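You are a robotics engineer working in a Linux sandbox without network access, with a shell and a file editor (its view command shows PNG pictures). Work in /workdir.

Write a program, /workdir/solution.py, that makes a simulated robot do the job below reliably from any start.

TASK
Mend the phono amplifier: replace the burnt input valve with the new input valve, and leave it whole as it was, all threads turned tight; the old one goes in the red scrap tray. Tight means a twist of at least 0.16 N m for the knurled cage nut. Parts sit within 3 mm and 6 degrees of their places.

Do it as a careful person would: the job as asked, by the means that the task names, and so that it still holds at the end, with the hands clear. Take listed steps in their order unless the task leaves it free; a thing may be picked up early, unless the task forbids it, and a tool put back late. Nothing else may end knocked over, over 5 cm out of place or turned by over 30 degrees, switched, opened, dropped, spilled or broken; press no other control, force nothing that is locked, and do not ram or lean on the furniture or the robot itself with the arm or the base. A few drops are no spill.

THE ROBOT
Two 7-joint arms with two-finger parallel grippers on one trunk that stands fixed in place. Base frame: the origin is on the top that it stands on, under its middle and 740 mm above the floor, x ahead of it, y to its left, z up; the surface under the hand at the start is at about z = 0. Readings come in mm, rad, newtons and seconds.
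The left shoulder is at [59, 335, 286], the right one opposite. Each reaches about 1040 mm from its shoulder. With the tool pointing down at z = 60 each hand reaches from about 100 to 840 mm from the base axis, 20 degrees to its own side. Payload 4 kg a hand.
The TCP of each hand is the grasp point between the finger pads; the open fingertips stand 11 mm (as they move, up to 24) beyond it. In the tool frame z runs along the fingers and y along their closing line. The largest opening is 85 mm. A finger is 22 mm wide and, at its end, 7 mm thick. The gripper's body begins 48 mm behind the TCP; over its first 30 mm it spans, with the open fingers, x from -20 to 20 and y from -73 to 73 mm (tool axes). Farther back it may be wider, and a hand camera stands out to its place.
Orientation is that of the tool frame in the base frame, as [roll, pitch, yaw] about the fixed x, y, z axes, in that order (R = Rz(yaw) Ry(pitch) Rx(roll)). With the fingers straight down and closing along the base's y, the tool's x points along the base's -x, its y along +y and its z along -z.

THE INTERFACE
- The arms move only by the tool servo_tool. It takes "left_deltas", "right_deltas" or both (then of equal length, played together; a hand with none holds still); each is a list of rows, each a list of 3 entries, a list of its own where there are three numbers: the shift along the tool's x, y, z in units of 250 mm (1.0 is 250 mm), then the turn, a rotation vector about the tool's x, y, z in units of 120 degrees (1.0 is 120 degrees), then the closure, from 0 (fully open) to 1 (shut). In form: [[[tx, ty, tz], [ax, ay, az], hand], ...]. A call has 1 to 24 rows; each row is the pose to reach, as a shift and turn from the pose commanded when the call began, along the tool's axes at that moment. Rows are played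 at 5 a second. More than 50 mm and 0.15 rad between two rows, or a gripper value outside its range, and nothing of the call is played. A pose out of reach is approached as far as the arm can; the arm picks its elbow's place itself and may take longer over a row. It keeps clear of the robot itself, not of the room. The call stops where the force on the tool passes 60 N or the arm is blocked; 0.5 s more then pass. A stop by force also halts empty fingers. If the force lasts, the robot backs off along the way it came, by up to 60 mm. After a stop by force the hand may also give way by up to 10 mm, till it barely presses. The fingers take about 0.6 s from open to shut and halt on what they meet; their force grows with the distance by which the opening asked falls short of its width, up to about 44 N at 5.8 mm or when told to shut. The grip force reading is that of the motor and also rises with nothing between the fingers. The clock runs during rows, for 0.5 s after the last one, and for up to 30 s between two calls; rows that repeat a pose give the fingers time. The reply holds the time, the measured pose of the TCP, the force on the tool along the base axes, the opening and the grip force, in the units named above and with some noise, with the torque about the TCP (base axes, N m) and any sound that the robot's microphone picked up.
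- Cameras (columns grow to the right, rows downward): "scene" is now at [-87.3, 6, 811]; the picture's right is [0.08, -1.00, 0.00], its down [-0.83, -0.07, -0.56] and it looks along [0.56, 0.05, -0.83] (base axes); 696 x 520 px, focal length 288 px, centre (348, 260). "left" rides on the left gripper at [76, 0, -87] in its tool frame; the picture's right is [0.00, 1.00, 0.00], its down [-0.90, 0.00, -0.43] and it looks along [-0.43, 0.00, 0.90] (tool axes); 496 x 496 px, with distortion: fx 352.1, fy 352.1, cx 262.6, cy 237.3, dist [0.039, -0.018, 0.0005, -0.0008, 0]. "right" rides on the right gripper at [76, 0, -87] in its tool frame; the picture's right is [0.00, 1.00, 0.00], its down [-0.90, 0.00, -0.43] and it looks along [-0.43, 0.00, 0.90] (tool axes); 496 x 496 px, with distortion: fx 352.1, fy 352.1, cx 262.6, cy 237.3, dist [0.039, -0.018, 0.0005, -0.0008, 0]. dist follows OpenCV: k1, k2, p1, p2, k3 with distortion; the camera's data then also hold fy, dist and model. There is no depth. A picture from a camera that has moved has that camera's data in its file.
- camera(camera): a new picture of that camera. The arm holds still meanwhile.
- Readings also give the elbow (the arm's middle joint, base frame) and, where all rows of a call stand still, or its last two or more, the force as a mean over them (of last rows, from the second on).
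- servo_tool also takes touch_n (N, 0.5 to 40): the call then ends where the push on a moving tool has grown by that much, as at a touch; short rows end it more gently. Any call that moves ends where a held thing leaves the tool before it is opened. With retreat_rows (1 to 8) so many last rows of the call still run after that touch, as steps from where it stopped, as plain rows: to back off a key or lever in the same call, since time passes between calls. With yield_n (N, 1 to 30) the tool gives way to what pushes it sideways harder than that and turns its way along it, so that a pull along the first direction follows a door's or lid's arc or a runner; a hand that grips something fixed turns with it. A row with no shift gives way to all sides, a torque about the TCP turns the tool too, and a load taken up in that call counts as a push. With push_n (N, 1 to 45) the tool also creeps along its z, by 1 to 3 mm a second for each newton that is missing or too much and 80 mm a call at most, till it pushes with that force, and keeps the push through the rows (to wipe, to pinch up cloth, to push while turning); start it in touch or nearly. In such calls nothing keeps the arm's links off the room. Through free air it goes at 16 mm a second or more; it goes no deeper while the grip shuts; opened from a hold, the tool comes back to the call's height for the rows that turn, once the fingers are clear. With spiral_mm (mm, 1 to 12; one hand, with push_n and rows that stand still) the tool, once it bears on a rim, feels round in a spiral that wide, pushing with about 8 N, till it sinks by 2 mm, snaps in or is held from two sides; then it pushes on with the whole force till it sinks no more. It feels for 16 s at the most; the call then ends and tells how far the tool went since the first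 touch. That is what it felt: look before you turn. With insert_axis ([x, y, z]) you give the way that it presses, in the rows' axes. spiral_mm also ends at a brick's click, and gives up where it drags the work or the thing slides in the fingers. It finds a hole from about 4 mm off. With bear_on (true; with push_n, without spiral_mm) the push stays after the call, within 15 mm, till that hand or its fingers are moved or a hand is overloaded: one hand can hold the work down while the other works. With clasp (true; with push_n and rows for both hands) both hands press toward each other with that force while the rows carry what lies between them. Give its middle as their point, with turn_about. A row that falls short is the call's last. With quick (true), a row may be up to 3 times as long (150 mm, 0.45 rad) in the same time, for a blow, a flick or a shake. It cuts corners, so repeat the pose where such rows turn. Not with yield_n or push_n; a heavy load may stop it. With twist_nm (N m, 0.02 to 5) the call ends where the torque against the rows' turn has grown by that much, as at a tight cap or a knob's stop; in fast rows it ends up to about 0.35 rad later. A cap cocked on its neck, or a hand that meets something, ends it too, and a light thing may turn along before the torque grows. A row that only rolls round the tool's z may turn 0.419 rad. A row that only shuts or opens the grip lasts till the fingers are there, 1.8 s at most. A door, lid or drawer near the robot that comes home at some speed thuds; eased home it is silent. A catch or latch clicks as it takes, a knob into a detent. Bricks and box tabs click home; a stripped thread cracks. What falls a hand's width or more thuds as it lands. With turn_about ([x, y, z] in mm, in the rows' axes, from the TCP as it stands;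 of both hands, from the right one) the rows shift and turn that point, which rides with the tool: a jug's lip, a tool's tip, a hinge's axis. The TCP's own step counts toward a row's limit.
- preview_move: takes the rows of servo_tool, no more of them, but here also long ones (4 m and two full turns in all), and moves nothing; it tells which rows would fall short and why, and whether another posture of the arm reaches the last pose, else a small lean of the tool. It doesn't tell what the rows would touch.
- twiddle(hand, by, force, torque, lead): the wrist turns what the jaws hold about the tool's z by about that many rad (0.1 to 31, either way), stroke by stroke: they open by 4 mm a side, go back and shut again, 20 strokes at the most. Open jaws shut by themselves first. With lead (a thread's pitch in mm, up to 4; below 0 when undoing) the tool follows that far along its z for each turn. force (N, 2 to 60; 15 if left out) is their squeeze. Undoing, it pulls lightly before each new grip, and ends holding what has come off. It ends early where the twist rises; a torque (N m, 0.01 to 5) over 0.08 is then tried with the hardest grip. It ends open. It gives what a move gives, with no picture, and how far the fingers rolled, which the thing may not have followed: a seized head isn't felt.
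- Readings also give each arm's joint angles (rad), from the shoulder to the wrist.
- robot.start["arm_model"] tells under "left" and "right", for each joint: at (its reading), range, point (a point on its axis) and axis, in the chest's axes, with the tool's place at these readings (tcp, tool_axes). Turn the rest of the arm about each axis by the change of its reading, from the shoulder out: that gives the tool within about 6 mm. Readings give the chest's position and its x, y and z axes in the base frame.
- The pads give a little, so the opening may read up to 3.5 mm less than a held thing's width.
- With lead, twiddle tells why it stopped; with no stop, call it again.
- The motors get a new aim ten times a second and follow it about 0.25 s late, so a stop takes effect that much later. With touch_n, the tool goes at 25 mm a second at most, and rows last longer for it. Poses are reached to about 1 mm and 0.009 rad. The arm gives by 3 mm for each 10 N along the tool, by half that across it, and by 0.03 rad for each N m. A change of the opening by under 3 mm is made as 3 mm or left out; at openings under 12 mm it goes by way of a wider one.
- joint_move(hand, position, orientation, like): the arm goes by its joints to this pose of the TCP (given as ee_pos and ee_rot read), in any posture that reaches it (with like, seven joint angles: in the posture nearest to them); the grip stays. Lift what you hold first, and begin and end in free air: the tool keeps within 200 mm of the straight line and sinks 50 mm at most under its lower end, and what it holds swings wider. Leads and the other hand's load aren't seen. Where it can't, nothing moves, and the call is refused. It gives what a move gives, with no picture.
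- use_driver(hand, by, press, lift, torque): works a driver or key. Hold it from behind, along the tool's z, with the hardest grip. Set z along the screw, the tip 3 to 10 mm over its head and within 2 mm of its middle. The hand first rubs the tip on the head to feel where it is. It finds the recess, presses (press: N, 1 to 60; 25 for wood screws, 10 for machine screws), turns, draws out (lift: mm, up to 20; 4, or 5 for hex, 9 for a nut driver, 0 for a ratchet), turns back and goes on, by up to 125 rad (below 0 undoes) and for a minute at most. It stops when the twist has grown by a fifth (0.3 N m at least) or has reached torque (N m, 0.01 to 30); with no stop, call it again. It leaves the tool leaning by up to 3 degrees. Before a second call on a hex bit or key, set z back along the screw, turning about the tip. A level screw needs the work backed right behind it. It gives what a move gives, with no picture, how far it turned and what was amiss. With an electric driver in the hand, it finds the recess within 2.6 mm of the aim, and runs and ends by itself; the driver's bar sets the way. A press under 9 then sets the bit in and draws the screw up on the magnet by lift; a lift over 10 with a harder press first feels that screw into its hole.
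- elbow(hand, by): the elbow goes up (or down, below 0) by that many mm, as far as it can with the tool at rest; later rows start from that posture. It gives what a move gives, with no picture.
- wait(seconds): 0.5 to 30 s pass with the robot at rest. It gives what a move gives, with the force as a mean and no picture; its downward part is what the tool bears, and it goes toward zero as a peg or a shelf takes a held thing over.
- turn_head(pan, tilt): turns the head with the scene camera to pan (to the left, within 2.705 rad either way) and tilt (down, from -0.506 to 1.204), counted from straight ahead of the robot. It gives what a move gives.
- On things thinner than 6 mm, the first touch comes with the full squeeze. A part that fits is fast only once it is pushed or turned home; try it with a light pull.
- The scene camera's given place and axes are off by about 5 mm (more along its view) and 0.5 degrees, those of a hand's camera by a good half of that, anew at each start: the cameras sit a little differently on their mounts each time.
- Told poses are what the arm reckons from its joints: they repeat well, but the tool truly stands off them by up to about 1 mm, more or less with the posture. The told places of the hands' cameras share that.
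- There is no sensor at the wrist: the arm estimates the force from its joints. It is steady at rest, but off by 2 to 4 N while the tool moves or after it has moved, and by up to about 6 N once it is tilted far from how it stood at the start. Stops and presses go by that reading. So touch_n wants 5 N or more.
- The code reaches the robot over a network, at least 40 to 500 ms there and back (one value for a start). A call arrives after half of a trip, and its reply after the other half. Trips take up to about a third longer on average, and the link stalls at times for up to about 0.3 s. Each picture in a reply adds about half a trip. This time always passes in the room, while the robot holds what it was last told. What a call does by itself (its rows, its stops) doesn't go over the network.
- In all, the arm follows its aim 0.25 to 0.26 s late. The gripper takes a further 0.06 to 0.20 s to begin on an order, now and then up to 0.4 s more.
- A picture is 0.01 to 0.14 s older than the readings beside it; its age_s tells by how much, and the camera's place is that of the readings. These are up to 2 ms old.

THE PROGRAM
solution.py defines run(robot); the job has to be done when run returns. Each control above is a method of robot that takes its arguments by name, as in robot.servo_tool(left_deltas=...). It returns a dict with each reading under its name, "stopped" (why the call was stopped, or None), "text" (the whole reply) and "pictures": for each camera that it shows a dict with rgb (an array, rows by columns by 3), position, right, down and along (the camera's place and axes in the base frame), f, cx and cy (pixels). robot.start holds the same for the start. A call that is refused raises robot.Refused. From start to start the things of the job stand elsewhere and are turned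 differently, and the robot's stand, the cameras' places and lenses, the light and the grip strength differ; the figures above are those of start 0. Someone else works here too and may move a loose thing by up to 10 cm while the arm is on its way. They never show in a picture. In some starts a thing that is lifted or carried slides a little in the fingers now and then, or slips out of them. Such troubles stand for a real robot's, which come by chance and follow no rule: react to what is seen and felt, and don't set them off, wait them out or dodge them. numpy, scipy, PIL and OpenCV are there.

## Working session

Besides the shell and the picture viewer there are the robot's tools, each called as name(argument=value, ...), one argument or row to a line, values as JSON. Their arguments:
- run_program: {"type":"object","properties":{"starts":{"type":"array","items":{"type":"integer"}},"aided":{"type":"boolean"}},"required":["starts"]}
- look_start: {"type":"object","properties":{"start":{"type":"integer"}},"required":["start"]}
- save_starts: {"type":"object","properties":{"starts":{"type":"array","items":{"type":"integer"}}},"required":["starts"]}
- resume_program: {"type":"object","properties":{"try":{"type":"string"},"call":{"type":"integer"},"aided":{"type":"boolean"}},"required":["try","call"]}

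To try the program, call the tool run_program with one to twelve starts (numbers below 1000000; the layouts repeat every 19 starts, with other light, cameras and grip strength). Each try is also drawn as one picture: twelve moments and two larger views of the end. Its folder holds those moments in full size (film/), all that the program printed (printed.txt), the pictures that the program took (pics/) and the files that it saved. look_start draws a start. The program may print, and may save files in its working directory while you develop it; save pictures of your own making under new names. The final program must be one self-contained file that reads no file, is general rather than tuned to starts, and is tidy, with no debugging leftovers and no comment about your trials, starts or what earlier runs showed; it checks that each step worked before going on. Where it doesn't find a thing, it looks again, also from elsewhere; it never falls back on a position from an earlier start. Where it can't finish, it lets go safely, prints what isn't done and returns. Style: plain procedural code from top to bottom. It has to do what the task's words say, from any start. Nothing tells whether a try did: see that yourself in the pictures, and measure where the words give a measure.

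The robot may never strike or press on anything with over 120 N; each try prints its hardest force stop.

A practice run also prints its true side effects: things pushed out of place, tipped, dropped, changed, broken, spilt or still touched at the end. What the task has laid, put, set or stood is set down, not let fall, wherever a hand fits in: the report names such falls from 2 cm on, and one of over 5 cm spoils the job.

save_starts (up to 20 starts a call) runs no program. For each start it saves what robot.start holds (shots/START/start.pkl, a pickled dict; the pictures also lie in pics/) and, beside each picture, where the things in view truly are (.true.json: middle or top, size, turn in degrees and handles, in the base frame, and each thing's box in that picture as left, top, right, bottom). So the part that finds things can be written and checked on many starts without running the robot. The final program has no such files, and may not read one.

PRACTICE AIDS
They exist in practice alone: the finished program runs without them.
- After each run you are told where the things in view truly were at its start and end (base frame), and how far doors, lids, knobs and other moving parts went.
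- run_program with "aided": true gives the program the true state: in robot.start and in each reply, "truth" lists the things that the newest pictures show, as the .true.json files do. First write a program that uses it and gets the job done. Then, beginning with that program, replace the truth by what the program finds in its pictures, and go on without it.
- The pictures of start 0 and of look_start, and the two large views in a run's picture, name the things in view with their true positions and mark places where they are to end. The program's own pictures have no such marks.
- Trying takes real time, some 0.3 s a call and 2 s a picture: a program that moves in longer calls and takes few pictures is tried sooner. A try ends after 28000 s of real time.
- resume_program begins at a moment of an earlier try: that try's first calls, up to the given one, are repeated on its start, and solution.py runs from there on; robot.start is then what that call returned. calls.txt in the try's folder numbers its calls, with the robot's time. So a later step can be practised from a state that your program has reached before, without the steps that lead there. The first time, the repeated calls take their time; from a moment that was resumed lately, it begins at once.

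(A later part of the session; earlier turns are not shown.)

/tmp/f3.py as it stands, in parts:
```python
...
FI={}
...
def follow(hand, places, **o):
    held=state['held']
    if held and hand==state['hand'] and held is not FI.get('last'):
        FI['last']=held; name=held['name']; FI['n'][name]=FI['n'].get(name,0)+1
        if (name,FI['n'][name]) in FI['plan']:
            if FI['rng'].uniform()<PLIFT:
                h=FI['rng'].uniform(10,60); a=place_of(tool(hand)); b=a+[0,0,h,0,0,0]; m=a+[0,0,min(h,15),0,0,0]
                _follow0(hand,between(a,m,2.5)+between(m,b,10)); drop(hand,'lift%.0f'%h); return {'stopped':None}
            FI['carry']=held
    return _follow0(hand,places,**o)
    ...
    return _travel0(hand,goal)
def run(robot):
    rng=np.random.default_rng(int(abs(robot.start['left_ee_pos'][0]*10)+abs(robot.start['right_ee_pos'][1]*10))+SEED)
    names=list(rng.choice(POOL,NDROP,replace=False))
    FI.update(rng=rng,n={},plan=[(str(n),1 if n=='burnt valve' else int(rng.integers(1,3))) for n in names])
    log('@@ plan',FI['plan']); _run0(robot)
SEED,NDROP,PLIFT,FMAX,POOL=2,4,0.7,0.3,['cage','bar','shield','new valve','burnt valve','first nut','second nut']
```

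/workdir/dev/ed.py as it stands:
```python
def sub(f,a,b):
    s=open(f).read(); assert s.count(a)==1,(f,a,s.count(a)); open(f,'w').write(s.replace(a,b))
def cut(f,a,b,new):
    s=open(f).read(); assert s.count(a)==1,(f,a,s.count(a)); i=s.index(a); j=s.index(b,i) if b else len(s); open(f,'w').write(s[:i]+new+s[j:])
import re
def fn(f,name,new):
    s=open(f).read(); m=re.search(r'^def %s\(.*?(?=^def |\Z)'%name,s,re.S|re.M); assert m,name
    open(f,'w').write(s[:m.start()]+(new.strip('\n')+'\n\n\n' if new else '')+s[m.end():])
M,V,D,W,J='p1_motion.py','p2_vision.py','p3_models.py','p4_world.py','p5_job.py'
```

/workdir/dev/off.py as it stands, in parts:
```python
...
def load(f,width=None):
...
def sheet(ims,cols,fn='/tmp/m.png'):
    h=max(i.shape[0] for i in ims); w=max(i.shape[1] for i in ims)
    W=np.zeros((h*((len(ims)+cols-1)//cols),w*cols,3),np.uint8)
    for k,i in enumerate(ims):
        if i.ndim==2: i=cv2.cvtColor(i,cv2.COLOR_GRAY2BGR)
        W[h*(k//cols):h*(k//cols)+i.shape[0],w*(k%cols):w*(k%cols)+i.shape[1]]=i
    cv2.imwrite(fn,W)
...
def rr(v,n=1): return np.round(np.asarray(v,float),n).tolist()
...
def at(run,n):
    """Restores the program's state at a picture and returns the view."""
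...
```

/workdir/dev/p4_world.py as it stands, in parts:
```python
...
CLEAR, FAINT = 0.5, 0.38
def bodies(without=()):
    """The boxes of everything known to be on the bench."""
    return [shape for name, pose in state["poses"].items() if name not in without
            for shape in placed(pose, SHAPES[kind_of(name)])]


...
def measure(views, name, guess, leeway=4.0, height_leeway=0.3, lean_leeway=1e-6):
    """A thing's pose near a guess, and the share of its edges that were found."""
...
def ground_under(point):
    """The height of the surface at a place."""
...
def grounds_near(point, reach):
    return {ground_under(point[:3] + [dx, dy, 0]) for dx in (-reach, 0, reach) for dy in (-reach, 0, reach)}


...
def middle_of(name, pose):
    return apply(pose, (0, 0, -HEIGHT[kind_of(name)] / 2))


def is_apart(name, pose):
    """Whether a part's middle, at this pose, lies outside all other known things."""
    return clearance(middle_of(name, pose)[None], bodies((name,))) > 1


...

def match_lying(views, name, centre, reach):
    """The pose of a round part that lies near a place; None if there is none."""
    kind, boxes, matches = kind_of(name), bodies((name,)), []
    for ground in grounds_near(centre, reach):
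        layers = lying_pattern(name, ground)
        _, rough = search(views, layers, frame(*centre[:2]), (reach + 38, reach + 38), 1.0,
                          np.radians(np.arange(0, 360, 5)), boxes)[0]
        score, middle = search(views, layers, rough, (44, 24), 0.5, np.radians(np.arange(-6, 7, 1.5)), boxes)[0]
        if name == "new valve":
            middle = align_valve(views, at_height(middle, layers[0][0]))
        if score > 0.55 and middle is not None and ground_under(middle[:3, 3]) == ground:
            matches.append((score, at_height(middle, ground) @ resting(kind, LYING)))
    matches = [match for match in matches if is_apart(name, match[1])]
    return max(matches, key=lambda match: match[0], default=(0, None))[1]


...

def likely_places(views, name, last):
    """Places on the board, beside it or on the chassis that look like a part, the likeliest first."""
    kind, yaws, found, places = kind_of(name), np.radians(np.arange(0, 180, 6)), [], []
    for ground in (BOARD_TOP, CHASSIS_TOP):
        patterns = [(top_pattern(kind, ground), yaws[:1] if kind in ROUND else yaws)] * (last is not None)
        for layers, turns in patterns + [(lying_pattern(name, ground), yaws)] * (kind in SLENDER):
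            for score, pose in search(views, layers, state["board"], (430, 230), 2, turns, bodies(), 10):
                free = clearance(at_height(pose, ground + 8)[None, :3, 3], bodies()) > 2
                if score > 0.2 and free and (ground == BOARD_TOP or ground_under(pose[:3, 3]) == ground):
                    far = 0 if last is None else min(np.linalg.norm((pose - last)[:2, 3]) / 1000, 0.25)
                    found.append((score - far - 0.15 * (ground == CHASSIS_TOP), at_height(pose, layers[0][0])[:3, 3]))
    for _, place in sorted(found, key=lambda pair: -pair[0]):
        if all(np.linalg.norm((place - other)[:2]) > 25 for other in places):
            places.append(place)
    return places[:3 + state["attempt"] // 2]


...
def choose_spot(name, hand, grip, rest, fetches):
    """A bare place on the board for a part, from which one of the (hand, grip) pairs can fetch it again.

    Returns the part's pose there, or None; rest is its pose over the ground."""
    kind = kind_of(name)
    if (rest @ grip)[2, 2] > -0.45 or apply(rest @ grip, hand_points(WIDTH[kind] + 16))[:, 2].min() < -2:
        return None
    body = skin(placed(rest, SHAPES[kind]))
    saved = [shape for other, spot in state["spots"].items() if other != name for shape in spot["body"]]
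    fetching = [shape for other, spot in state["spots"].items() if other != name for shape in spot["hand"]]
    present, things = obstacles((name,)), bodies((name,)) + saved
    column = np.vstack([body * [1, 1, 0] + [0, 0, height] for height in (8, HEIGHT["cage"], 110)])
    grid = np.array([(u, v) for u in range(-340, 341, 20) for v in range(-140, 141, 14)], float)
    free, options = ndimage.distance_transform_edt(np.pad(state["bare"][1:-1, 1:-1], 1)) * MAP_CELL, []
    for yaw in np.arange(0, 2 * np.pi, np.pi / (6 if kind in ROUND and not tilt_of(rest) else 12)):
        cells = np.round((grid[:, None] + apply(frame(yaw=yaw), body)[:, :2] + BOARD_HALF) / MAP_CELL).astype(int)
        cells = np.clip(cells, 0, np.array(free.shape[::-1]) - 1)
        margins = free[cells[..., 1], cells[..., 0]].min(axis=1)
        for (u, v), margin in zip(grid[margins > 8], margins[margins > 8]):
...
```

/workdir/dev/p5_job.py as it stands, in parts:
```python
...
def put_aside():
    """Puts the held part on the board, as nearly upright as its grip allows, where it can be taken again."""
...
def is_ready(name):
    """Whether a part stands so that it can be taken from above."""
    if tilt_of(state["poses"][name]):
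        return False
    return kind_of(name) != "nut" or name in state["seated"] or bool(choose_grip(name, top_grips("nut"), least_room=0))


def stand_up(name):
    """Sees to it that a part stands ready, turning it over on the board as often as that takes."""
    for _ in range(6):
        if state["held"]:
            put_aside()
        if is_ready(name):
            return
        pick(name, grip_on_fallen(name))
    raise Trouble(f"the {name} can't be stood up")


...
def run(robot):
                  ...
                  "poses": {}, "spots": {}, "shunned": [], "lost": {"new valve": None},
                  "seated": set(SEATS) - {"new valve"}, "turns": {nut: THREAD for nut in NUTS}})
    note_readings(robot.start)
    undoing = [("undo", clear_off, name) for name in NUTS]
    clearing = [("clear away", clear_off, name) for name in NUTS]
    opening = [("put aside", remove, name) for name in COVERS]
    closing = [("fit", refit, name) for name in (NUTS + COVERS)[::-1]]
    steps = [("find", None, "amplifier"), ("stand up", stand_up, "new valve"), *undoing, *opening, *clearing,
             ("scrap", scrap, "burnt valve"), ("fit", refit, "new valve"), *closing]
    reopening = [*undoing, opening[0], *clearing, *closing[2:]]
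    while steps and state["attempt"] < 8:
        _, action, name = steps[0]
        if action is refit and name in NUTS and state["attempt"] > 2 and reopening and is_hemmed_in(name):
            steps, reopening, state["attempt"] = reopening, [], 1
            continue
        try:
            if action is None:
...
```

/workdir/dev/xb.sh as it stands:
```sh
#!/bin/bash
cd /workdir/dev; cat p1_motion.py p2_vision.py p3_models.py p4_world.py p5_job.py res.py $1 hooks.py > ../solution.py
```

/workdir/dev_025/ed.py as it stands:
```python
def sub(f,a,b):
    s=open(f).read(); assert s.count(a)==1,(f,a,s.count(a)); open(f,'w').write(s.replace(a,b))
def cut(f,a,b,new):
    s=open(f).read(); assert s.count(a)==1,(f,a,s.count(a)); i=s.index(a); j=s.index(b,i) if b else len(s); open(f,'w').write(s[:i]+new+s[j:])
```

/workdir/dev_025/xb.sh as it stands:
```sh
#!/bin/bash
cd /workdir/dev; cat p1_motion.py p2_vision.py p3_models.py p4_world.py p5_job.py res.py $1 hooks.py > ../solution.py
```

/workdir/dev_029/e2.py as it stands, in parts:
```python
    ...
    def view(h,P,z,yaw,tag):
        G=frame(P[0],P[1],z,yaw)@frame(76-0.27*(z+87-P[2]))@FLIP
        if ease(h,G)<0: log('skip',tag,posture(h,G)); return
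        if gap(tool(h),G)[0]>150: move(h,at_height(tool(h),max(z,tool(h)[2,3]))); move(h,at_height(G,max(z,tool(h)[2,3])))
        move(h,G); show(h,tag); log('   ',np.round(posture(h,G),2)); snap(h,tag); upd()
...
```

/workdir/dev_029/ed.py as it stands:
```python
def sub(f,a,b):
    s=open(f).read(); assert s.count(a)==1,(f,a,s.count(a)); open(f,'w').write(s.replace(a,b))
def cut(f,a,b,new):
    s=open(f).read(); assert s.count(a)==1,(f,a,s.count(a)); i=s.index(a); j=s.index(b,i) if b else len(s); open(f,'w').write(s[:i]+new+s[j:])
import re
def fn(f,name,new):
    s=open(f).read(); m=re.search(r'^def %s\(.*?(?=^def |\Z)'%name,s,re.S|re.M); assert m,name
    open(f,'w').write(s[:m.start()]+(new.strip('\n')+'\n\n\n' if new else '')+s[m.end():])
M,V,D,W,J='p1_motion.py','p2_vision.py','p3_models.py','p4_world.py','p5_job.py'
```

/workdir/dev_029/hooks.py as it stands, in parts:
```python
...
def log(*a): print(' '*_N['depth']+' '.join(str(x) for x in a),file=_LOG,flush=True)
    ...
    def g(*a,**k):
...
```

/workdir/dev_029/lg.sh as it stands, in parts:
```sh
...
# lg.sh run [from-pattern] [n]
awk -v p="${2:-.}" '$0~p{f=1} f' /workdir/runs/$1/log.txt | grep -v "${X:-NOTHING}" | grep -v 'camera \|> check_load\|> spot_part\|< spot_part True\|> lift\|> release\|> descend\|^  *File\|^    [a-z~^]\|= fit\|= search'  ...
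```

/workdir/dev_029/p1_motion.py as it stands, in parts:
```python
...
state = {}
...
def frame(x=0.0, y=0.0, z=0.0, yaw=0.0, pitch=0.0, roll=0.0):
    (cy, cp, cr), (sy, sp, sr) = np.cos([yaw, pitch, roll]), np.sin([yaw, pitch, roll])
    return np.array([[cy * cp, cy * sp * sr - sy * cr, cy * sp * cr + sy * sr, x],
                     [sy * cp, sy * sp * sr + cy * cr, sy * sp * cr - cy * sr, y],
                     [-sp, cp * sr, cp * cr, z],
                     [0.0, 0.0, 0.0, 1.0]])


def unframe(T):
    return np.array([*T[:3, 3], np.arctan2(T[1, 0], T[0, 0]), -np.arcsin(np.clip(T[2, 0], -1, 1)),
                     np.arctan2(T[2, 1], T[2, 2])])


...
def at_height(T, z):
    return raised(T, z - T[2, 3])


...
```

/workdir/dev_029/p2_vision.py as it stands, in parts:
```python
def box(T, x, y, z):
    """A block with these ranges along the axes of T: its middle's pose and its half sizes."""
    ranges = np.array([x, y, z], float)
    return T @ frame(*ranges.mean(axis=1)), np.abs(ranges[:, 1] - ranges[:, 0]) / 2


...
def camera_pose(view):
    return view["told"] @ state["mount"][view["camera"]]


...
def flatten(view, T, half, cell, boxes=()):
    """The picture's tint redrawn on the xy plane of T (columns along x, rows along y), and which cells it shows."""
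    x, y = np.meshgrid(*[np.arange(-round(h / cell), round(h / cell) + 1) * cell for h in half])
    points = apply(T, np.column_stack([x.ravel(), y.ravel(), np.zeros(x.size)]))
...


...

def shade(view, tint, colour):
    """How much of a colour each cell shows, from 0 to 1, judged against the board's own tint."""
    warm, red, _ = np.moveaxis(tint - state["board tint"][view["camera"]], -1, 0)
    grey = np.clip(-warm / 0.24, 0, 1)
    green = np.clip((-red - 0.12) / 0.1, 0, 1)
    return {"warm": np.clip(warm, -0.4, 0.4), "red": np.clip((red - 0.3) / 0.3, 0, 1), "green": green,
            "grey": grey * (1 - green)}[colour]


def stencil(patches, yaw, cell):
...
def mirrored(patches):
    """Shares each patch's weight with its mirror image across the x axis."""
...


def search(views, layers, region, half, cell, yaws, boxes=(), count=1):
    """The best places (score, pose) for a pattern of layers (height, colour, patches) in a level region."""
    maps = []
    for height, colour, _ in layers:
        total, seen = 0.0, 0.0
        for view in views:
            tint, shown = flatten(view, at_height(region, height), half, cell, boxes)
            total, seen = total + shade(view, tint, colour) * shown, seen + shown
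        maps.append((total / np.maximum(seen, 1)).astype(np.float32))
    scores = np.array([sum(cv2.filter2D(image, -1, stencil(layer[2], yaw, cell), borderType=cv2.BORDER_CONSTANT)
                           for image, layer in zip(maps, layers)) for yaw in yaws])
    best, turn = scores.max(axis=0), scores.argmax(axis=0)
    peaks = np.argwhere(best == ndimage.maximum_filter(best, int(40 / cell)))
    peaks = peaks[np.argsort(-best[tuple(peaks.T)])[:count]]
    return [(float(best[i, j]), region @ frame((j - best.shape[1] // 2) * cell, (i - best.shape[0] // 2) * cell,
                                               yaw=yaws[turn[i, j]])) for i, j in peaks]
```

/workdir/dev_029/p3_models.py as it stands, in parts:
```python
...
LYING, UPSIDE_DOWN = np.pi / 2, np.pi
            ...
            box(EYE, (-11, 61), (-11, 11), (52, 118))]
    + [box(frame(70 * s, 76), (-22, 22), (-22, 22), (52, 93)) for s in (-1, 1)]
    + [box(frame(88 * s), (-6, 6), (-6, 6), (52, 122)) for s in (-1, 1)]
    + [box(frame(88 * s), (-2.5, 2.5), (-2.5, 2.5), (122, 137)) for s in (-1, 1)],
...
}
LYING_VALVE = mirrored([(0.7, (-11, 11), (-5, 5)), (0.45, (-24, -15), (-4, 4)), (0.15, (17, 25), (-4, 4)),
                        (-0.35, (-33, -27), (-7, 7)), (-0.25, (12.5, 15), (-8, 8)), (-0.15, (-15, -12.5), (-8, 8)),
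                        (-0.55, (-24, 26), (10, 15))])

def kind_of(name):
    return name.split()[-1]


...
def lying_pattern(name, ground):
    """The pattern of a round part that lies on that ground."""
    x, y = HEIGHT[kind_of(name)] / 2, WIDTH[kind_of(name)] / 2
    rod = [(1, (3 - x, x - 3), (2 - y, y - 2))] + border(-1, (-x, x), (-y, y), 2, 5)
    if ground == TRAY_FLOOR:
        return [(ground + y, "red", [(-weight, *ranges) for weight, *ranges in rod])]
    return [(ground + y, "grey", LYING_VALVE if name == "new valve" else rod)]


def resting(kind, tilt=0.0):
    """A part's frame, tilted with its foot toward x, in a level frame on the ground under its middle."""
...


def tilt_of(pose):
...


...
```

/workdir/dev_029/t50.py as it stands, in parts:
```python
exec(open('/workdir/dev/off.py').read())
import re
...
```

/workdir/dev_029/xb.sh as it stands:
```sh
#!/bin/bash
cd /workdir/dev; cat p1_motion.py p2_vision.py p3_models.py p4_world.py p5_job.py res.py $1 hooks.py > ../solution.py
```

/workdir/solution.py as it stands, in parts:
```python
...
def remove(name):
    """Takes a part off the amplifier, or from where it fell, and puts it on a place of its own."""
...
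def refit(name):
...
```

View /tmp/m.png

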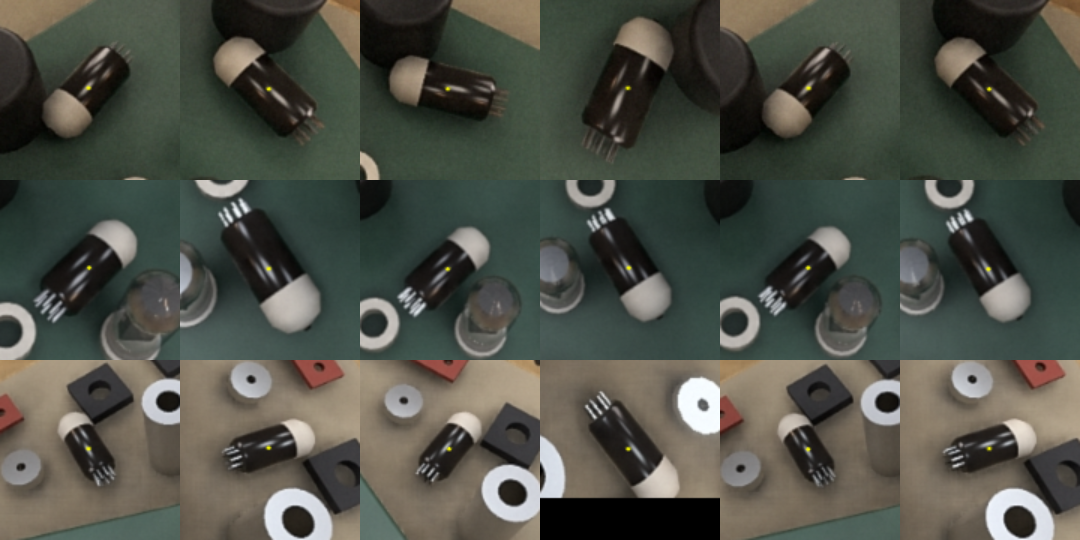

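```bash
cd /workdir/dev && cat > /tmp/e.py <<'E'
from ed import *
fn(V,'shade','''
def shade(view, tint, colour):
    """How much of a colour each cell shows, from 0 to 1, judged against the board's own tint."""
    warm, red, light = np.moveaxis(tint - state["board tint"][view["camera"]], -1, 0)
    grey = np.clip(-warm / 0.24, 0, 1)
    green = np.clip((-red - 0.12) / 0.1, 0, 1)
    return {"warm": np.clip(warm, -0.4, 0.4), "red": np.clip((red - 0.3) / 0.3, 0, 1), "green": green,
            "grey": grey * (1 - green), "dark": np.clip(-light, 0, 1.5)}[colour]
''')
cut(D,'LYING_VALVE = ','def kind_of','''LYING_VALVES = {
    "new valve": ("grey", mirrored([(0.7, (-11, 11), (-5, 5)), (0.45, (-24, -15), (-4, 4)), (0.15, (17, 25), (-4, 4)),
                                    (-0.35, (-33, -27), (-7, 7)), (-0.25, (12.5, 15), (-8, 8)),
                                    (-0.15, (-15, -12.5), (-8, 8)), (-0.55, (-24, 26), (10, 15))])),
    "burnt valve": ("dark", mirrored([(1, (-10, 16), (-8, 8)), (-0.6, (-22, -12), (-6, 6)), (-0.4, (-10, 16), (12, 16))])),
}


''')
sub(D,'''    return [(ground + y, "grey", LYING_VALVE if name == "new valve" else rod)]''','''    return [(ground + y, *LYING_VALVES.get(name, ("grey", rod)))]''')
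sub(W,'''    kind, yaws, found, places = kind_of(name), np.radians(np.arange(0, 180, 6)), [], []''','''    kind, found, places = kind_of(name), [], []
    yaws = np.radians(np.arange(0, 360, 10) if kind == "valve" else np.arange(0, 180, 6))''')
E
PYTHONPATH=. python /tmp/e.py; cat > /tmp/k7.py <<'E'
exec(open('/workdir/dev/off.py').read())
import re
name='burnt valve'
for s in (40,43,46,51,55):
    run='030_start%d'%s; L=open(f'/workdir/runs/{run}/log.txt').read().split('\n')
    i0=[i for i,l in enumerate(L) if '@@ drop burnt' in l][0]; tr=eval(L[i0][L[i0].index('[(['):])[0]
    ns=[];k=0;ks=0
    for l in L[i0:]:
        m=re.match(r'\s*#(\d+) camera (left|right)',l)
        if m: ns.append(int(m.group(1)))
        if 'measure amp' in l and ns and ks<2:
            vs=[at(run,n) for n in ns]; ks+=1
            print(run,tr[0],'likely',[rr(p-tr[0],0) for p in likely_places(vs,name,state['lost'][name])])
        if 'measure amp' in l or 'likely_places' in l: ns=[]
        if 'match_lying' in l and ns and k<6:
            vs=[at(run,n) for n in ns]; k+=1
            c=(camera_pose(vs[0])@frame(0,.15*210,210))[:3,3]; near=np.linalg.norm((c-tr[0])[:2])<45
            c=np.array(tr[0])+[5,5,0] if near else c
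            out=[]
            for ground in grounds_near(c,25):
                layers=lying_pattern(name,ground)
                sc,rough=search(vs,layers,frame(*c[:2]),(63,63),1.0,np.radians(np.arange(0,360,5)),bodies())[0]
                P=at_height(rough,ground)@resting('valve',LYING); Q,q=measure(vs,name,P,2.0)
                out.append((ground,round(sc,2),rr(middle_of(name,P)-tr[0]),round(q,2),rr(middle_of(name,Q)-tr[0])))
            print('  ',near,out); ns=[]
E
python /tmp/k7.py
```

```text
030_start40 [262.0, -105.0, 63.0] likely [[362.0, 334.0, -42.0], [-251.0, -40.0, -42.0], [-275.0, -64.0, -42.0]]
   False [(11.0, 0.19, [-32.9, 97.9, -41.8], 0.16, [-33.4, 97.5, -41.7]), (52.0, 1.02, [-1.9, 0.9, -0.8], 0.36, [-0.7, 2.9, -0.7])]
   True [(52.0, 0.84, [-2.0, 0.0, -0.8], 0.27, [-1.8, 0.9, -0.7])]
030_start40 [262.0, -105.0, 63.0] likely [[-275.0, -64.0, -42.0], [-4.0, 13.0, -1.0], [361.0, 333.0, -42.0]]
   False [(11.0, 0.44, [-87.5, -62.4, -41.8], 0.07, [-87.3, -62.5, -41.7]), (52.0, 0.91, [8.5, 0.6, -0.8], 0.23, [8.1, -0.1, -0.7])]
   False [(0.0, 0.44, [-99.8, -12.8, -52.8], 0.1, [-101.0, -12.1, -52.7]), (11.0, 0.43, [-99.8, 93.2, -41.8], 0.18, [-99.7, 92.9, -41.7]), (52.0, 0.94, [-1.8, -9.8, -0.8], 0.15, [-1.5, -9.9, -0.8])]
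   False [(11.0, 0.4, [92.1, -100.0, -41.8], 0.22, [92.6, -102.9, -41.8])]
   False [(11.0, 0.46, [73.7, -142.7, -41.8], 0.16, [71.3, -144.1, -41.8]), (52.0, 0.82, [98.7, -112.7, -0.8], 0.25, [99.5, -111.7, -0.7])]
030_start43 [287.0, -164.0, 63.0] likely [[262.0, -11.0, -42.0], [318.0, 383.0, -42.0], [354.0, 345.0, -42.0]]
   False [(52.0, 1.07, [5.9, -0.7, -0.8], 0.26, [4.9, -1.1, -0.8])]
   False [(11.0, 0.43, [150.5, 188.1, -41.8], 0.06, [152.5, 187.4, -41.8])]
030_start43 [287.0, -164.0, 63.0] likely [[5.0, -10.0, -1.0], [-330.0, 0.0, -42.0], [357.0, 337.0, -42.0]]
   False [(11.0, 0.51, [93.7, 93.2, -41.8], 0.07, [93.9, 93.3, -41.7]), (52.0, 0.79, [28.7, 18.2, -0.8], 0.09, [28.4, 17.8, -0.7])]
   False [(11.0, 0.55, [-97.5, 44.5, -41.8], 0.05, [-97.7, 44.1, -41.7]), (52.0, 1.05, [4.5, -8.5, -0.8], 0.3, [7.4, -8.6, -0.7])]
   False [(52.0, 0.92, [4.1, -10.8, -0.8], 0.15, [3.8, -11.1, -0.7])]
   False [(52.0, 1.07, [5.2, -0.7, -0.8], 0.24, [5.5, -2.1, -0.8])]
030_start46 [261.0, -201.0, 63.0] likely [[352.0, 445.0, -42.0], [3.0, -9.0, -1.0], [80.0, 415.0, -42.0]]
   False [(11.0, 0.4, [122.2, 77.3, -41.8], 0.17, [121.8, 79.0, -41.7]), (52.0, 0.9, [15.2, 3.3, -0.8], 0.28, [14.5, 2.6, -0.8])]
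   False [(0.0, 0.49, [119.3, 422.5, -52.8], 0.26, [118.9, 422.9, -52.8]), (11.0, 0.48, [109.3, 401.5, -41.8], 0.24, [109.5, 400.0, -41.8])]
030_start46 [261.0, -201.0, 63.0] likely [[79.0, 414.0, -42.0], [0.0, -12.0, -1.0], [123.0, 463.0, -42.0]]
   False [(11.0, 0.56, [120.5, 77.2, -41.8], 0.22, [120.9, 77.5, -41.7]), (52.0, 0.67, [144.5, 5.2, -0.8], 0.16, [144.6, 5.5, -0.8])]
   False [(52.0, 0.91, [0.7, 6.2, -0.8], 0.44, [1.1, 4.9, -0.6])]
   False [(11.0, 0.29, [-81.2, 58.0, -41.8], 0.16, [-81.7, 59.1, -41.7]), (52.0, 0.99, [11.8, 1.0, -0.8], 0.31, [10.1, 0.3, -0.7])]
   False [(11.0, 0.33, [112.3, 5.9, -41.8], 0.22, [111.9, 6.1, -41.8]), (52.0, 0.67, [68.3, -47.1, -0.8], 0.3, [67.9, -47.7, -0.7])]
030_start51 [511.0, -41.0, 21.0] likely [[1.0, 1.0, 0.0], [-371.0, -22.0, 0.0], [-358.0, 276.0, 0.0]]
   False [(11.0, 0.55, [-0.5, 9.2, 0.3], 0.16, [-1.0, 9.1, 0.2])]
   False [(11.0, 0.33, [-41.1, 91.5, 0.3], 0.2, [-42.7, 92.2, 0.3]), (52.0, 0.5, [-48.1, 93.5, 41.2], 0.17, [-49.9, 91.5, 41.2])]
030_start51 [511.0, -41.0, 21.0] likely [[-1.0, -2.0, 0.0], [-401.0, 237.0, 0.0], [-373.0, -23.0, 0.0]]
   False [(11.0, 0.41, [-244.1, 77.1, 0.3], 0.14, [-244.3, 75.9, 0.2])]
   False [(11.0, 1.0, [-1.9, 0.4, 0.3], 0.59, [-0.0, -0.3, 0.4]), (52.0, 0.58, [-2.9, 73.4, 41.2], 0.1, [-3.7, 74.3, 41.2])]
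   False [(0.0, 0.94, [0.5, 7.4, -10.7], 0.19, [0.7, 7.0, -10.7]), (11.0, 0.94, [-0.5, 6.4, 0.3], 0.2, [-0.2, 5.2, 0.2])]
   False [(11.0, 0.84, [-0.3, -2.9, 0.3], 0.72, [-0.4, 0.7, 0.3]), (52.0, 0.68, [23.7, -10.9, 41.2], 0.14, [22.7, -11.5, 41.2])]
030_start55 [574.0, 80.0, 21.0] likely [[0.0, 0.0, 0.0], [78.0, 106.0, 0.0], [-585.0, -251.0, 0.0]]
   False [(11.0, 0.94, [-7.5, 12.3, 0.3], 0.17, [-7.6, 11.9, 0.2])]
   False [(11.0, 0.28, [-92.5, -19.1, 0.3], 0.07, [-93.9, -19.7, 0.3]), (52.0, 0.57, [-95.5, -72.1, 41.2], 0.09, [-96.1, -72.8, 41.3])]
   False [(52.0, 0.51, [-174.4, -187.7, 41.2], 0.07, [-175.5, -187.8, 41.3])]
030_start55 [574.0, 80.0, 21.0] likely [[1.0, -2.0, 0.0], [80.0, 105.0, 0.0], [10.0, 36.0, 0.0]]
   False [(11.0, 1.02, [6.0, -0.1, 0.3], 0.18, [5.6, -1.4, 0.3]), (52.0, 0.55, [-91.0, -34.1, 41.2], 0.08, [-91.0, -34.6, 41.3])]
   False [(11.0, 0.52, [-222.8, -221.0, 0.3], 0.08, [-222.9, -220.9, 0.2]), (52.0, 0.67, [-170.8, -283.0, 41.2], 0.12, [-170.5, -283.3, 41.3])]
   False [(11.0, 0.41, [-68.8, -37.1, 0.3], 0.11, [-67.9, -35.6, 0.2]), (52.0, 0.62, [40.2, -40.1, 41.2], 0.13, [40.8, -39.8, 41.2])]
```

```bash
cd /workdir/dev && cat > /tmp/k8.py <<'E'
exec(open('/workdir/dev/off.py').read())
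name='burnt valve'; ims=[]
for run,ns,tr in pickle.load(open('/tmp/burnt.pkl','rb'))[::1]:
    vs=[at(run,n) for n in ns]; c=np.array(tr[0]); ground=ground_under(c); layers=lying_pattern(name,ground)
    sc,rough=search(vs,layers,frame(*c[:2]),(63,63),1.0,np.radians(np.arange(0,360,5)),bodies())[0]
    P=at_height(rough,ground)@resting('valve',LYING); Q,q=measure(vs,name,P,2.0)
    print(run,round(sc,2),rr(middle_of(name,P)-c),round(np.degrees(unframe(rough)[3])),tr[3],round(q,2),rr(middle_of(name,Q)-c))
    for v in vs[:2]:
        t,sh=flatten(v,at_height(rough,layers[0][0]),(40,25),0.5,bodies()); g=(np.clip((t[...,2]-state['board tint'][v['camera']][2]+2)/2.5,0,1)*255).astype(np.uint8); g=cv2.cvtColor(g,cv2.COLOR_GRAY2BGR); g[~sh]=(120,0,0); ims.append(g)
sheet(ims,6)
E
python /tmp/k8.py
```

```text
030_start40 0.84 [-2.0, 0.0, -0.8] -10 -67.0 0.27 [-1.8, 0.9, -0.7]
030_start40 0.9 [-2.0, 0.0, -0.8] -5 -67.0 0.29 [-2.9, 0.8, -0.8]
030_start40 0.86 [-2.0, 1.0, -0.8] -10 -67.0 0.25 [-1.6, 1.1, -0.8]
030_start43 0.9 [5.0, -11.0, -0.8] 175 175.0 0.43 [7.4, -11.5, -0.7]
030_start43 0.93 [5.0, -11.0, -0.8] 180 175.0 0.46 [7.5, -11.4, -0.7]
030_start43 0.94 [5.0, -11.0, -0.8] 180 175.0 0.47 [7.6, -11.6, -0.8]
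030_start51 0.94 [3.0, 3.0, 0.3] -145 130.0 0.71 [-0.4, 0.8, 0.3]
030_start51 0.96 [2.0, 2.0, 0.3] -145 130.0 0.67 [-0.5, 0.5, 0.3]
030_start51 0.94 [3.0, 3.0, 0.3] -145 130.0 0.71 [-0.3, 1.0, 0.2]
```

View /tmp/m.png

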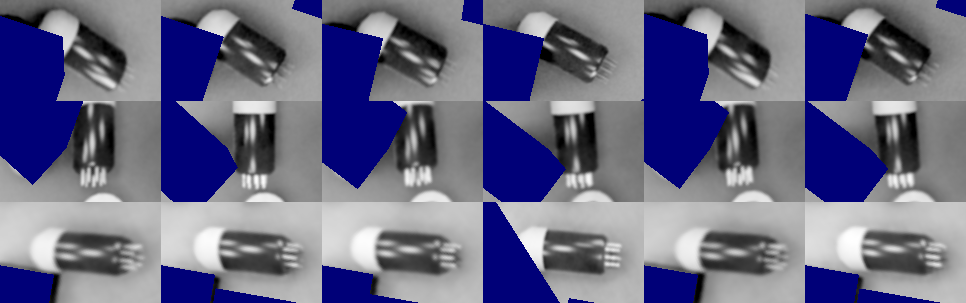

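```bash
cd /workdir/dev && cat > /tmp/e.py <<'E'
from ed import *
sub(V,'''"dark": np.clip(-light, 0, 1.5)}''','''"dark": np.clip(-light / 1.5, -0.3, 1.6)}''')
sub(V,'''        maps.append((total / np.maximum(seen, 1)).astype(np.float32))
''','''        if colour == "dark":
            nearby = [ndimage.uniform_filter(1.0 * image, int(50 / cell)) for image in (total, seen)]
            total = np.where(seen, total, nearby[0] / (nearby[1] + 1e-3))
        maps.append((total / np.maximum(seen, 1)).astype(np.float32))
''')
sub(D,'''mirrored([(1, (-10, 16), (-8, 8)), (-0.6, (-22, -12), (-6, 6)), (-0.4, (-10, 16), (12, 16))])''',
'''mirrored([(1, (-10, 17), (-9, 9)), (-0.6, (-22, -12), (-6, 6)),
                                      (-0.3, (-10, 17), (11, 15)), (-0.1, (19, 24), (-8, 8))])''')
E
PYTHONPATH=. python /tmp/e.py; python /tmp/k8.py; sed -i "s/near=np.linalg.norm((c-tr\[0\])\[:2\])<45/near=all(visible(v,np.array([tr[0]],float))[0] for v in vs[:2])/" /tmp/k7.py; python /tmp/k7.py | sed -E 's/\.0([],])/\1/g; s/, /,/g'
```

```text
030_start40 0.56 [3.0, -5.0, -0.8] 20 -67.0 0.47 [2.0, -3.7, -0.7]
030_start40 0.6 [0.0, -2.0, -0.8] 30 -67.0 0.65 [-0.3, -0.5, -0.6]
030_start40 0.57 [3.0, -5.0, -0.8] 20 -67.0 0.49 [1.9, -3.8, -0.7]
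030_start43 0.7 [-1.0, -1.0, -0.8] -100 175.0 0.6 [-0.9, -1.9, -0.5]
030_start43 0.72 [-1.0, -2.0, -0.8] -100 175.0 0.56 [-1.1, -2.3, -0.6]
030_start43 0.73 [-1.0, -2.0, -0.8] -100 175.0 0.58 [-1.0, -2.3, -0.6]
030_start51 0.73 [3.0, 3.0, 0.3] -140 130.0 0.73 [-0.2, 0.6, 0.2]
030_start51 0.76 [2.0, 3.0, 0.3] -140 130.0 0.71 [-0.5, 0.5, 0.3]
030_start51 0.73 [3.0, 4.0, 0.3] -140 130.0 0.73 [-0.2, 0.9, 0.2]
030_start40 [262,-105,63] likely [[-275,-64,-42],[-247,-32,-42],[3,-8,-1]]
   True [(52,0.56,[-1,-2,-0.8],0.56,[0.2,-0.7,-0.4])]
   True [(52,0.56,[3,-5,-0.8],0.47,[2,-3.7,-0.7])]
030_start40 [262,-105,63] likely [[-275,-64,-42],[-160,-181,-5],[426,188,-5]]
   True [(52,0.6,[0,-2,-0.8],0.65,[-0.3,-0.5,-0.6])]
   True [(52,0.62,[-1,-3,-0.8],0.53,[0.1,-1.5,-0.7])]
   False [(11,0.25,[69.1,-89,-41.8],0.16,[69.2,-87.6,-41.7])]
   True [(52,0.6,[5,-4,-0.8],0.59,[1.7,-3.1,-0.8])]
030_start43 [287,-164,63] likely [[-5,3,-1],[264,-7,-42],[296,-14,-42]]
   True [(52,0.74,[-1,0,-0.8],0.68,[-0.6,-1.6,-0.5])]
   False [(11,0.31,[151.5,169.1,-41.8],0.12,[150.9,169.8,-41.7])]
030_start43 [287,-164,63] likely [[8,-1,-1],[-330,0,-42],[132,2,-5]]
   True [(52,0.63,[-5,-6,-0.8],0.77,[-1.4,-2.4,-0.8])]
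   True [(52,0.7,[-1,-1,-0.8],0.68,[-0.7,-2.1,-0.3])]
   True [(52,0.7,[-1,-1,-0.8],0.6,[-0.9,-1.9,-0.5])]
   True [(52,0.76,[-4,1,-0.8],0.36,[-4.5,-0.4,-0.6])]
030_start46 [261,-201,63] likely [[-4,-3,-1],[-279,37,-42],[34,-0,36]]
   True [(52,0.58,[-5,-4,-0.8],0.46,[-3.9,-4,-0.7])]
   False [(0,0.3,[119.3,422.5,-52.8],0.26,[118.9,422.9,-52.8]),(11,0.29,[109.3,401.5,-41.8],0.24,[109.5,400,-41.8])]
030_start46 [261,-201,63] likely [[-7,-6,-1],[79,414,-42],[123,463,-42]]
   False [(11,0.37,[98.5,104.2,-41.8],0,[98.5,104.2,-41.8]),(52,0.43,[137.5,4.2,-0.8],0.2,[138.2,4.2,-0.7])]
   True [(52,0.57,[0,1,-0.8],0.68,[-0,-0.1,-0.6])]
   True [(52,0.6,[1,1,-0.8],0.68,[0.5,0.1,-0.5])]
   True [(52,0.54,[2,0,-0.8],0.61,[0.6,0.3,-0.4])]
030_start51 [511,-41,21] likely [[1,1,0],[-327,-66,0],[-371,-22,0]]
   True [(11,0.72,[-0,1,0.3],0.74,[-0.5,0.6,0.6])]
   True [(11,0.76,[3,3,0.3],0.67,[-0.2,0.7,0.2])]
030_start51 [511,-41,21] likely [[-2,-0,0],[-255,4,37],[-323,-70,0]]
   False [(11,0.39,[-247.1,104.1,0.3],0.45,[-246.7,105.1,0.2])]
   True [(11,0.77,[-2,0,0.3],0.8,[-0.6,0.6,0.4])]
   True [(11,0.76,[1,2,0.3],0.73,[-0.5,0.6,0.5])]
   True [(11,0.73,[3,3,0.3],0.73,[-0.2,0.6,0.2])]
030_start55 [574,80,21] likely [[0,0,0],[0,-99,78],[-595,-264,0]]
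   True [(11,0.75,[0,0,0.3],0.67,[-0.5,0.4,0.5]),(15,0.34,[-23,39,4.3],0.2,[-24.5,38.1,4.2])]
   False [(11,0.21,[-112.5,-45.1,0.3],0,[-112.5,-45.1,0.3]),(52,0.34,[-111.5,-68.1,41.2],0.2,[-111.1,-67.9,41.2])]
   False [(52,0.26,[-123.4,-218.7,41.2],0.07,[-123.8,-219.9,41.3])]
030_start55 [574,80,21] likely [[1,-2,0],[26,-40,37],[-200,-283,37]]
   True [(11,0.78,[1,-1,0.3],0.63,[-0.3,0.5,0.3]),(15,0.34,[-20,37,4.3],0.18,[-20.7,36.8,4.3])]
   False [(11,0.34,[-219.8,-190,0.3],0,[-219.8,-190,0.3]),(52,0.42,[-170.8,-283,41.2],0.13,[-169.2,-283.2,41.2])]
   True [(11,0.73,[0,1,0.3],0.75,[-0.5,0.4,0.4]),(15,0.33,[-22,39,4.3],0.24,[-22,38.6,4.2])]
```

```bash
cd /workdir/dev && cat > /tmp/e.py <<'E'
from ed import *
sub(V,'''np.clip(-light / 1.5, -0.3, 1.6)}''','''np.clip(-light / 1.3, -0.35, 1.85)}''')
sub(W,'''    matches = [match for match in matches if is_apart(name, match[1])]
    return max(matches, key=lambda match: match[0], default=(0, None))[1]
''','''    _, pose = max([match for match in matches if is_apart(name, match[1])], key=lambda match: match[0], default=(0, None))
    if pose is None or name == "new valve":
        return pose
    refined, quality = measure(views, name, measure(views, name, pose, 3.0)[0], 1.5)
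    return refined if quality > CLEAR else pose
''')
sub(D,'''    + [box(frame(70 * s, 76), (-22, 22), (-22, 22), (52, 93)) for s in (-1, 1)]
''','''    + [box(frame(70 * s, 76, yaw=i * np.pi / 4), (-22, 22), (-9, 9), (52, 93)) for s in (-1, 1) for i in range(4)]
''')
E
PYTHONPATH=. python /tmp/e.py; awk '/@@ drop/{f=1} f' ../runs/030_start48/log.txt | grep 'choose_\|> set_down\|match_lying\|!!\|in hand' | head -44 | cut -c1-150 | sed -E 's/\.0([],])/\1/g; s/, /,/g'
```

```text
  !! Trouble the new valve has left the fingers
 = match_lying new valve [395.3,-143.6,21.3][-36.5,-90,0]  
 = choose_grip new valve None  
 = choose_grip new valve None  
 = choose_grip new valve None  
 = choose_grip new valve None  
 = choose_grip new valve (left,[15.9,0,-26][-63.4,90,116.6])  
    = match_lying new valve [394.9,-144.5,21.3][-35,-90,0]  
    = match_lying new valve [392.6,-147.3,21.3][-35,-90,0]  
    in hand [26,-0.2,-15.3][0.4,-89.9,179.6] q0.61 n1
 = choose_spot new valve left None  
 = choose_spot new valve left None cpu2.6 
 = choose_spot new valve left [211.7,9.3,21.2][-148.7,-90,90] cpu3.1 
 > set_down [211.7,9.3,21.2][-148.7,-90,90]
    in hand [26.2,-0.3,-15.5][0.3,-89.9,179.7] q0.58 n1
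  = match_lying new valve [211.9,8.1,21.3][-57,-90,0]  
 = choose_grip new valve None  
 = choose_grip new valve (left,[15.9,0,-26][-63.4,90,116.6])  
    = match_lying new valve [212.4,8.8,21.3][-61.5,-90,0]  
    = match_lying new valve [212.5,8.7,21.3][-60,-90,0]  
    in hand [25.4,-0.2,-16.3][5.4,-90,174.6] q0.59 n1
 = choose_spot new valve left None  
 = choose_spot new valve left None cpu2.6 
 = choose_spot new valve left [211.7,9.3,21.2][-148.7,-90,90] cpu2.5 
 > set_down [211.7,9.3,21.2][-148.7,-90,90]
    in hand [25.4,-0.3,-16.4][4.2,-89.9,175.8] q0.59 n1
  = match_lying new valve [210.9,9.1,21.3][-59.5,-90,0]  
 = choose_grip new valve None  
 = choose_grip new valve (left,[15.9,0,-26][-63.4,90,116.6])  
    = match_lying new valve [211,8.3,21.3][-57,-90,0]  
    = match_lying new valve [211,9,21.3][-60,-90,0]  
    in hand [26,-0.2,-16][2.6,-90,177.4] q0.54 n1
 = choose_spot new valve left None  
 = choose_spot new valve left None cpu2.6 
 = choose_spot new valve left [211.7,9.3,21.2][-148.7,-90,90] cpu2.4 
 > set_down [211.7,9.3,21.2][-148.7,-90,90]
    in hand [26.2,-0.3,-16][3.3,-89.9,176.7] q0.58 n1
  = match_lying new valve [211,8.2,21.3][-58.5,-90,0]  
 = choose_grip new valve None  
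 = choose_grip new valve (left,[15.9,0,-26][-63.4,90,116.6])  
    = match_lying new valve [210.7,8.4,21.3][-58.5,-90,0]  
    = match_lying new valve [210.7,8.4,21.3][-60,-90,0]  
    in hand [25.9,-0.2,-16.3][12.3,-90,167.7] q0.58 n1
 = choose_spot new valve left None  
```

```bash
cd /workdir/dev && cat > /tmp/e.py <<'E'
from ed import *
sub(W,'''    saved = [shape for other, spot in state["spots"].items() if other != name for shape in spot["body"]]
    fetching = [shape for other, spot in state["spots"].items() if other != name for shape in spot["hand"]]
''','''    # A valve lies only till it is stood up, so it may use room that is kept for the other parts.
    kept = [spot for other, spot in state["spots"].items() if other != name and not (kind == "valve" and tilt_of(rest))]
    saved, fetching = ([shape for spot in kept for shape in spot[key]] for key in ("body", "hand"))
''')
sub(J,'''    for _ in range(6):
        if state["held"]:
            put_aside()
        if is_ready(name):
            return
''','''    for turns in range(6):
        if state["held"]:
            put_aside()
        if is_ready(name):
            return
        if turns > 1:
            state["shunned"].append(state["poses"][name])
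''')
E
PYTHONPATH=. python /tmp/e.py; awk '/@@ drop/{f=1} f' ../runs/030_start48/log.txt | grep -B3 -m1 'in hand' | cut -c1-80;  grep -n 'choose_\|> set_down\|@@' ../runs/030_start48/log.txt | head -16| cut -c1-130; cat plan.py | head -30
```

```text
  #171 t283 servo l 6  [413.9, -163.2, 61.9][144.9, 0.1, -0.0] F [0.1, 1.2, -0.3
  > check_load
   #172 camera left
    in hand [26.0, -0.2, -15.3][0.4, -89.9, 179.6] q0.61 n1
1:@@ plan [('cage', 2), ('shield', 1), ('new valve', 2), ('second nut', 2)]
114: = choose_grip new valve None  
115: = choose_grip new valve (left,[15.9, 0.0, -26.0][-63.4, 90.0, 116.6])  
148: = choose_spot new valve left None  
149: = choose_spot new valve left [397.5, -176.7, 21.2][-133.7, -90.0, 90.0] cpu3.5 
150: > set_down [397.5, -176.7, 21.2][-133.7, -90.0, 90.0]
171: = choose_grip new valve (left,[16.5, 0.0, -15.1][180.0, -44.2, 0.0]^)  
195: = choose_grip cage (left,[0.0, 0.0, 7.0][0.0, -0.0, 0.0]^)  
196: = choose_spot cage left [286.4, 103.7, 80.0][-148.7, 0.0, -0.0]  
197: = choose_grip bar (left,[0.0, 0.0, 13.0][0.0, -0.0, 0.0]^)  
198: = choose_spot bar left [440.5, -198.4, 23.6][151.3, 0.0, -0.0]  
199: = choose_grip shield (left,[0.0, 0.0, -3.0][0.0, -0.0, 0.0]^)  
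200: = choose_spot shield left [412.0, 119.3, 75.0][166.3, 0.0, -0.0]  
201: = choose_spot new valve left [474.7, 98.1, 63.0][46.3, -0.0, -0.0] cpu2.0 
202: > set_down [474.7, 98.1, 63.0][46.3, -0.0, -0.0]
211:  @@ drop new valve 2 f0.19 z148 t228 [([416.0, -159.0, 21.0], [-47.0, 148.0], 90, 57.0)]
import off; from off import *
import time
G=vars(off)
def truth(s):
    out={}
    for c in ['scene','left','right']:
        for t in json.load(open(f'../shots/{s}/pics/000_{c}.true.json'))['things']:
            if 'size' in t: out[t['name']]=(np.array(t.get('centre',t.get('top'))),np.radians(t['yaw']))
    if 'new input valve' not in out:
        t=TS(s,'new input valve'); out['new input valve']=(np.array(t['centre']),np.radians(t['yaw']))
    return out
def setup(s,valve=None):
    t=truth(s); state.clear()
    state.update({"reading": {}, "tool": {}, "skins": {}, "hands": [], "hand": "left", "held": None,"asked": {h: 85 for h in HANDS}, "poses": {}, "spots": {}, "shunned": [], "lost": {},"seated": set(SEATS) - {"new valve"}})
    c,y=t['beige work board']; place_board(frame(*c[:2],0,y)); c,y=t['red scrap tray']; state['poses']['tray']=frame(*c[:2],0,y)
    c,y=t['phono amplifier chassis']; place_amp(frame(*c[:2],0,y)@frame(0,-22.5))
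    for i,u in enumerate((-230,-170,170,230)):
        P=state['board']@frame(u,-105)
        if clearance(skin(placed(P,SHAPES['block'])),bodies())>0: state['poses'][f'{i} block']=P
    d={h: gap(frame(*SHOULDER[h]), state["poses"]["tray"])[0] for h in HANDS}
    for h in sorted(HANDS, key=lambda h: -abs(d[h] - 520)):
        if viewpoint(h,apply(state['poses']['amp'],(0,15,110)),290) is not None: state['hands'].append(h); state['hand']=h
    x,y=np.meshgrid(np.arange(-180,181)*2.,np.arange(-80,81)*2.); pts=apply(state['board'],np.column_stack([x.ravel(),y.ravel(),np.full(x.size,15.)]))
    bare=~hidden(pts,pts.mean(0)+[0,0,3000],bodies(),3).reshape(x.shape)
    state['bare']=bare
    c,y=valve or t['new input valve']; state['poses']['new valve']=frame(*c[:2],ground_under(c),y+np.pi/2)@resting('valve',LYING)
OUT=[]
def pick(name,choice):
    if choice is None: raise Trouble('no hand '+name)
    h,g=choice; P=state['poses'][name]
```

```bash
cd /workdir/dev && python - <<'E'
s=open('/tmp/f3.py').read()
s=s.replace("FI['n'][name]=FI['n'].get(name,0)+1\n        if (name,FI['n'][name]) in FI['plan']:","FI['n'][name]=FI['n'].get(name,0)+1\n        key=(name,'fit') if FI.get('fit') and (name,'fit') in FI['plan'] else (name,FI['n'][name])\n        if key in FI['plan']:\n            FI['plan'].remove(key)")
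s=s.replace("def run(robot):","_refit0=refit\ndef refit(name):\n    FI['fit']=True; return _refit0(name)\ndef run(robot):")
s=s.replace("    log('@@ plan'","    FI['plan']+=[(str(n),'fit') for n in rng.choice([p for p in POOL if p!='burnt valve'],NFIT,replace=False)]\n    log('@@ plan'")
s+="NFIT=2\n"
open('/tmp/f3.py','w').write(s)
E
./xb.sh /tmp/f3.py; python -m py_compile ../solution.py
```

```text
(no output)
```

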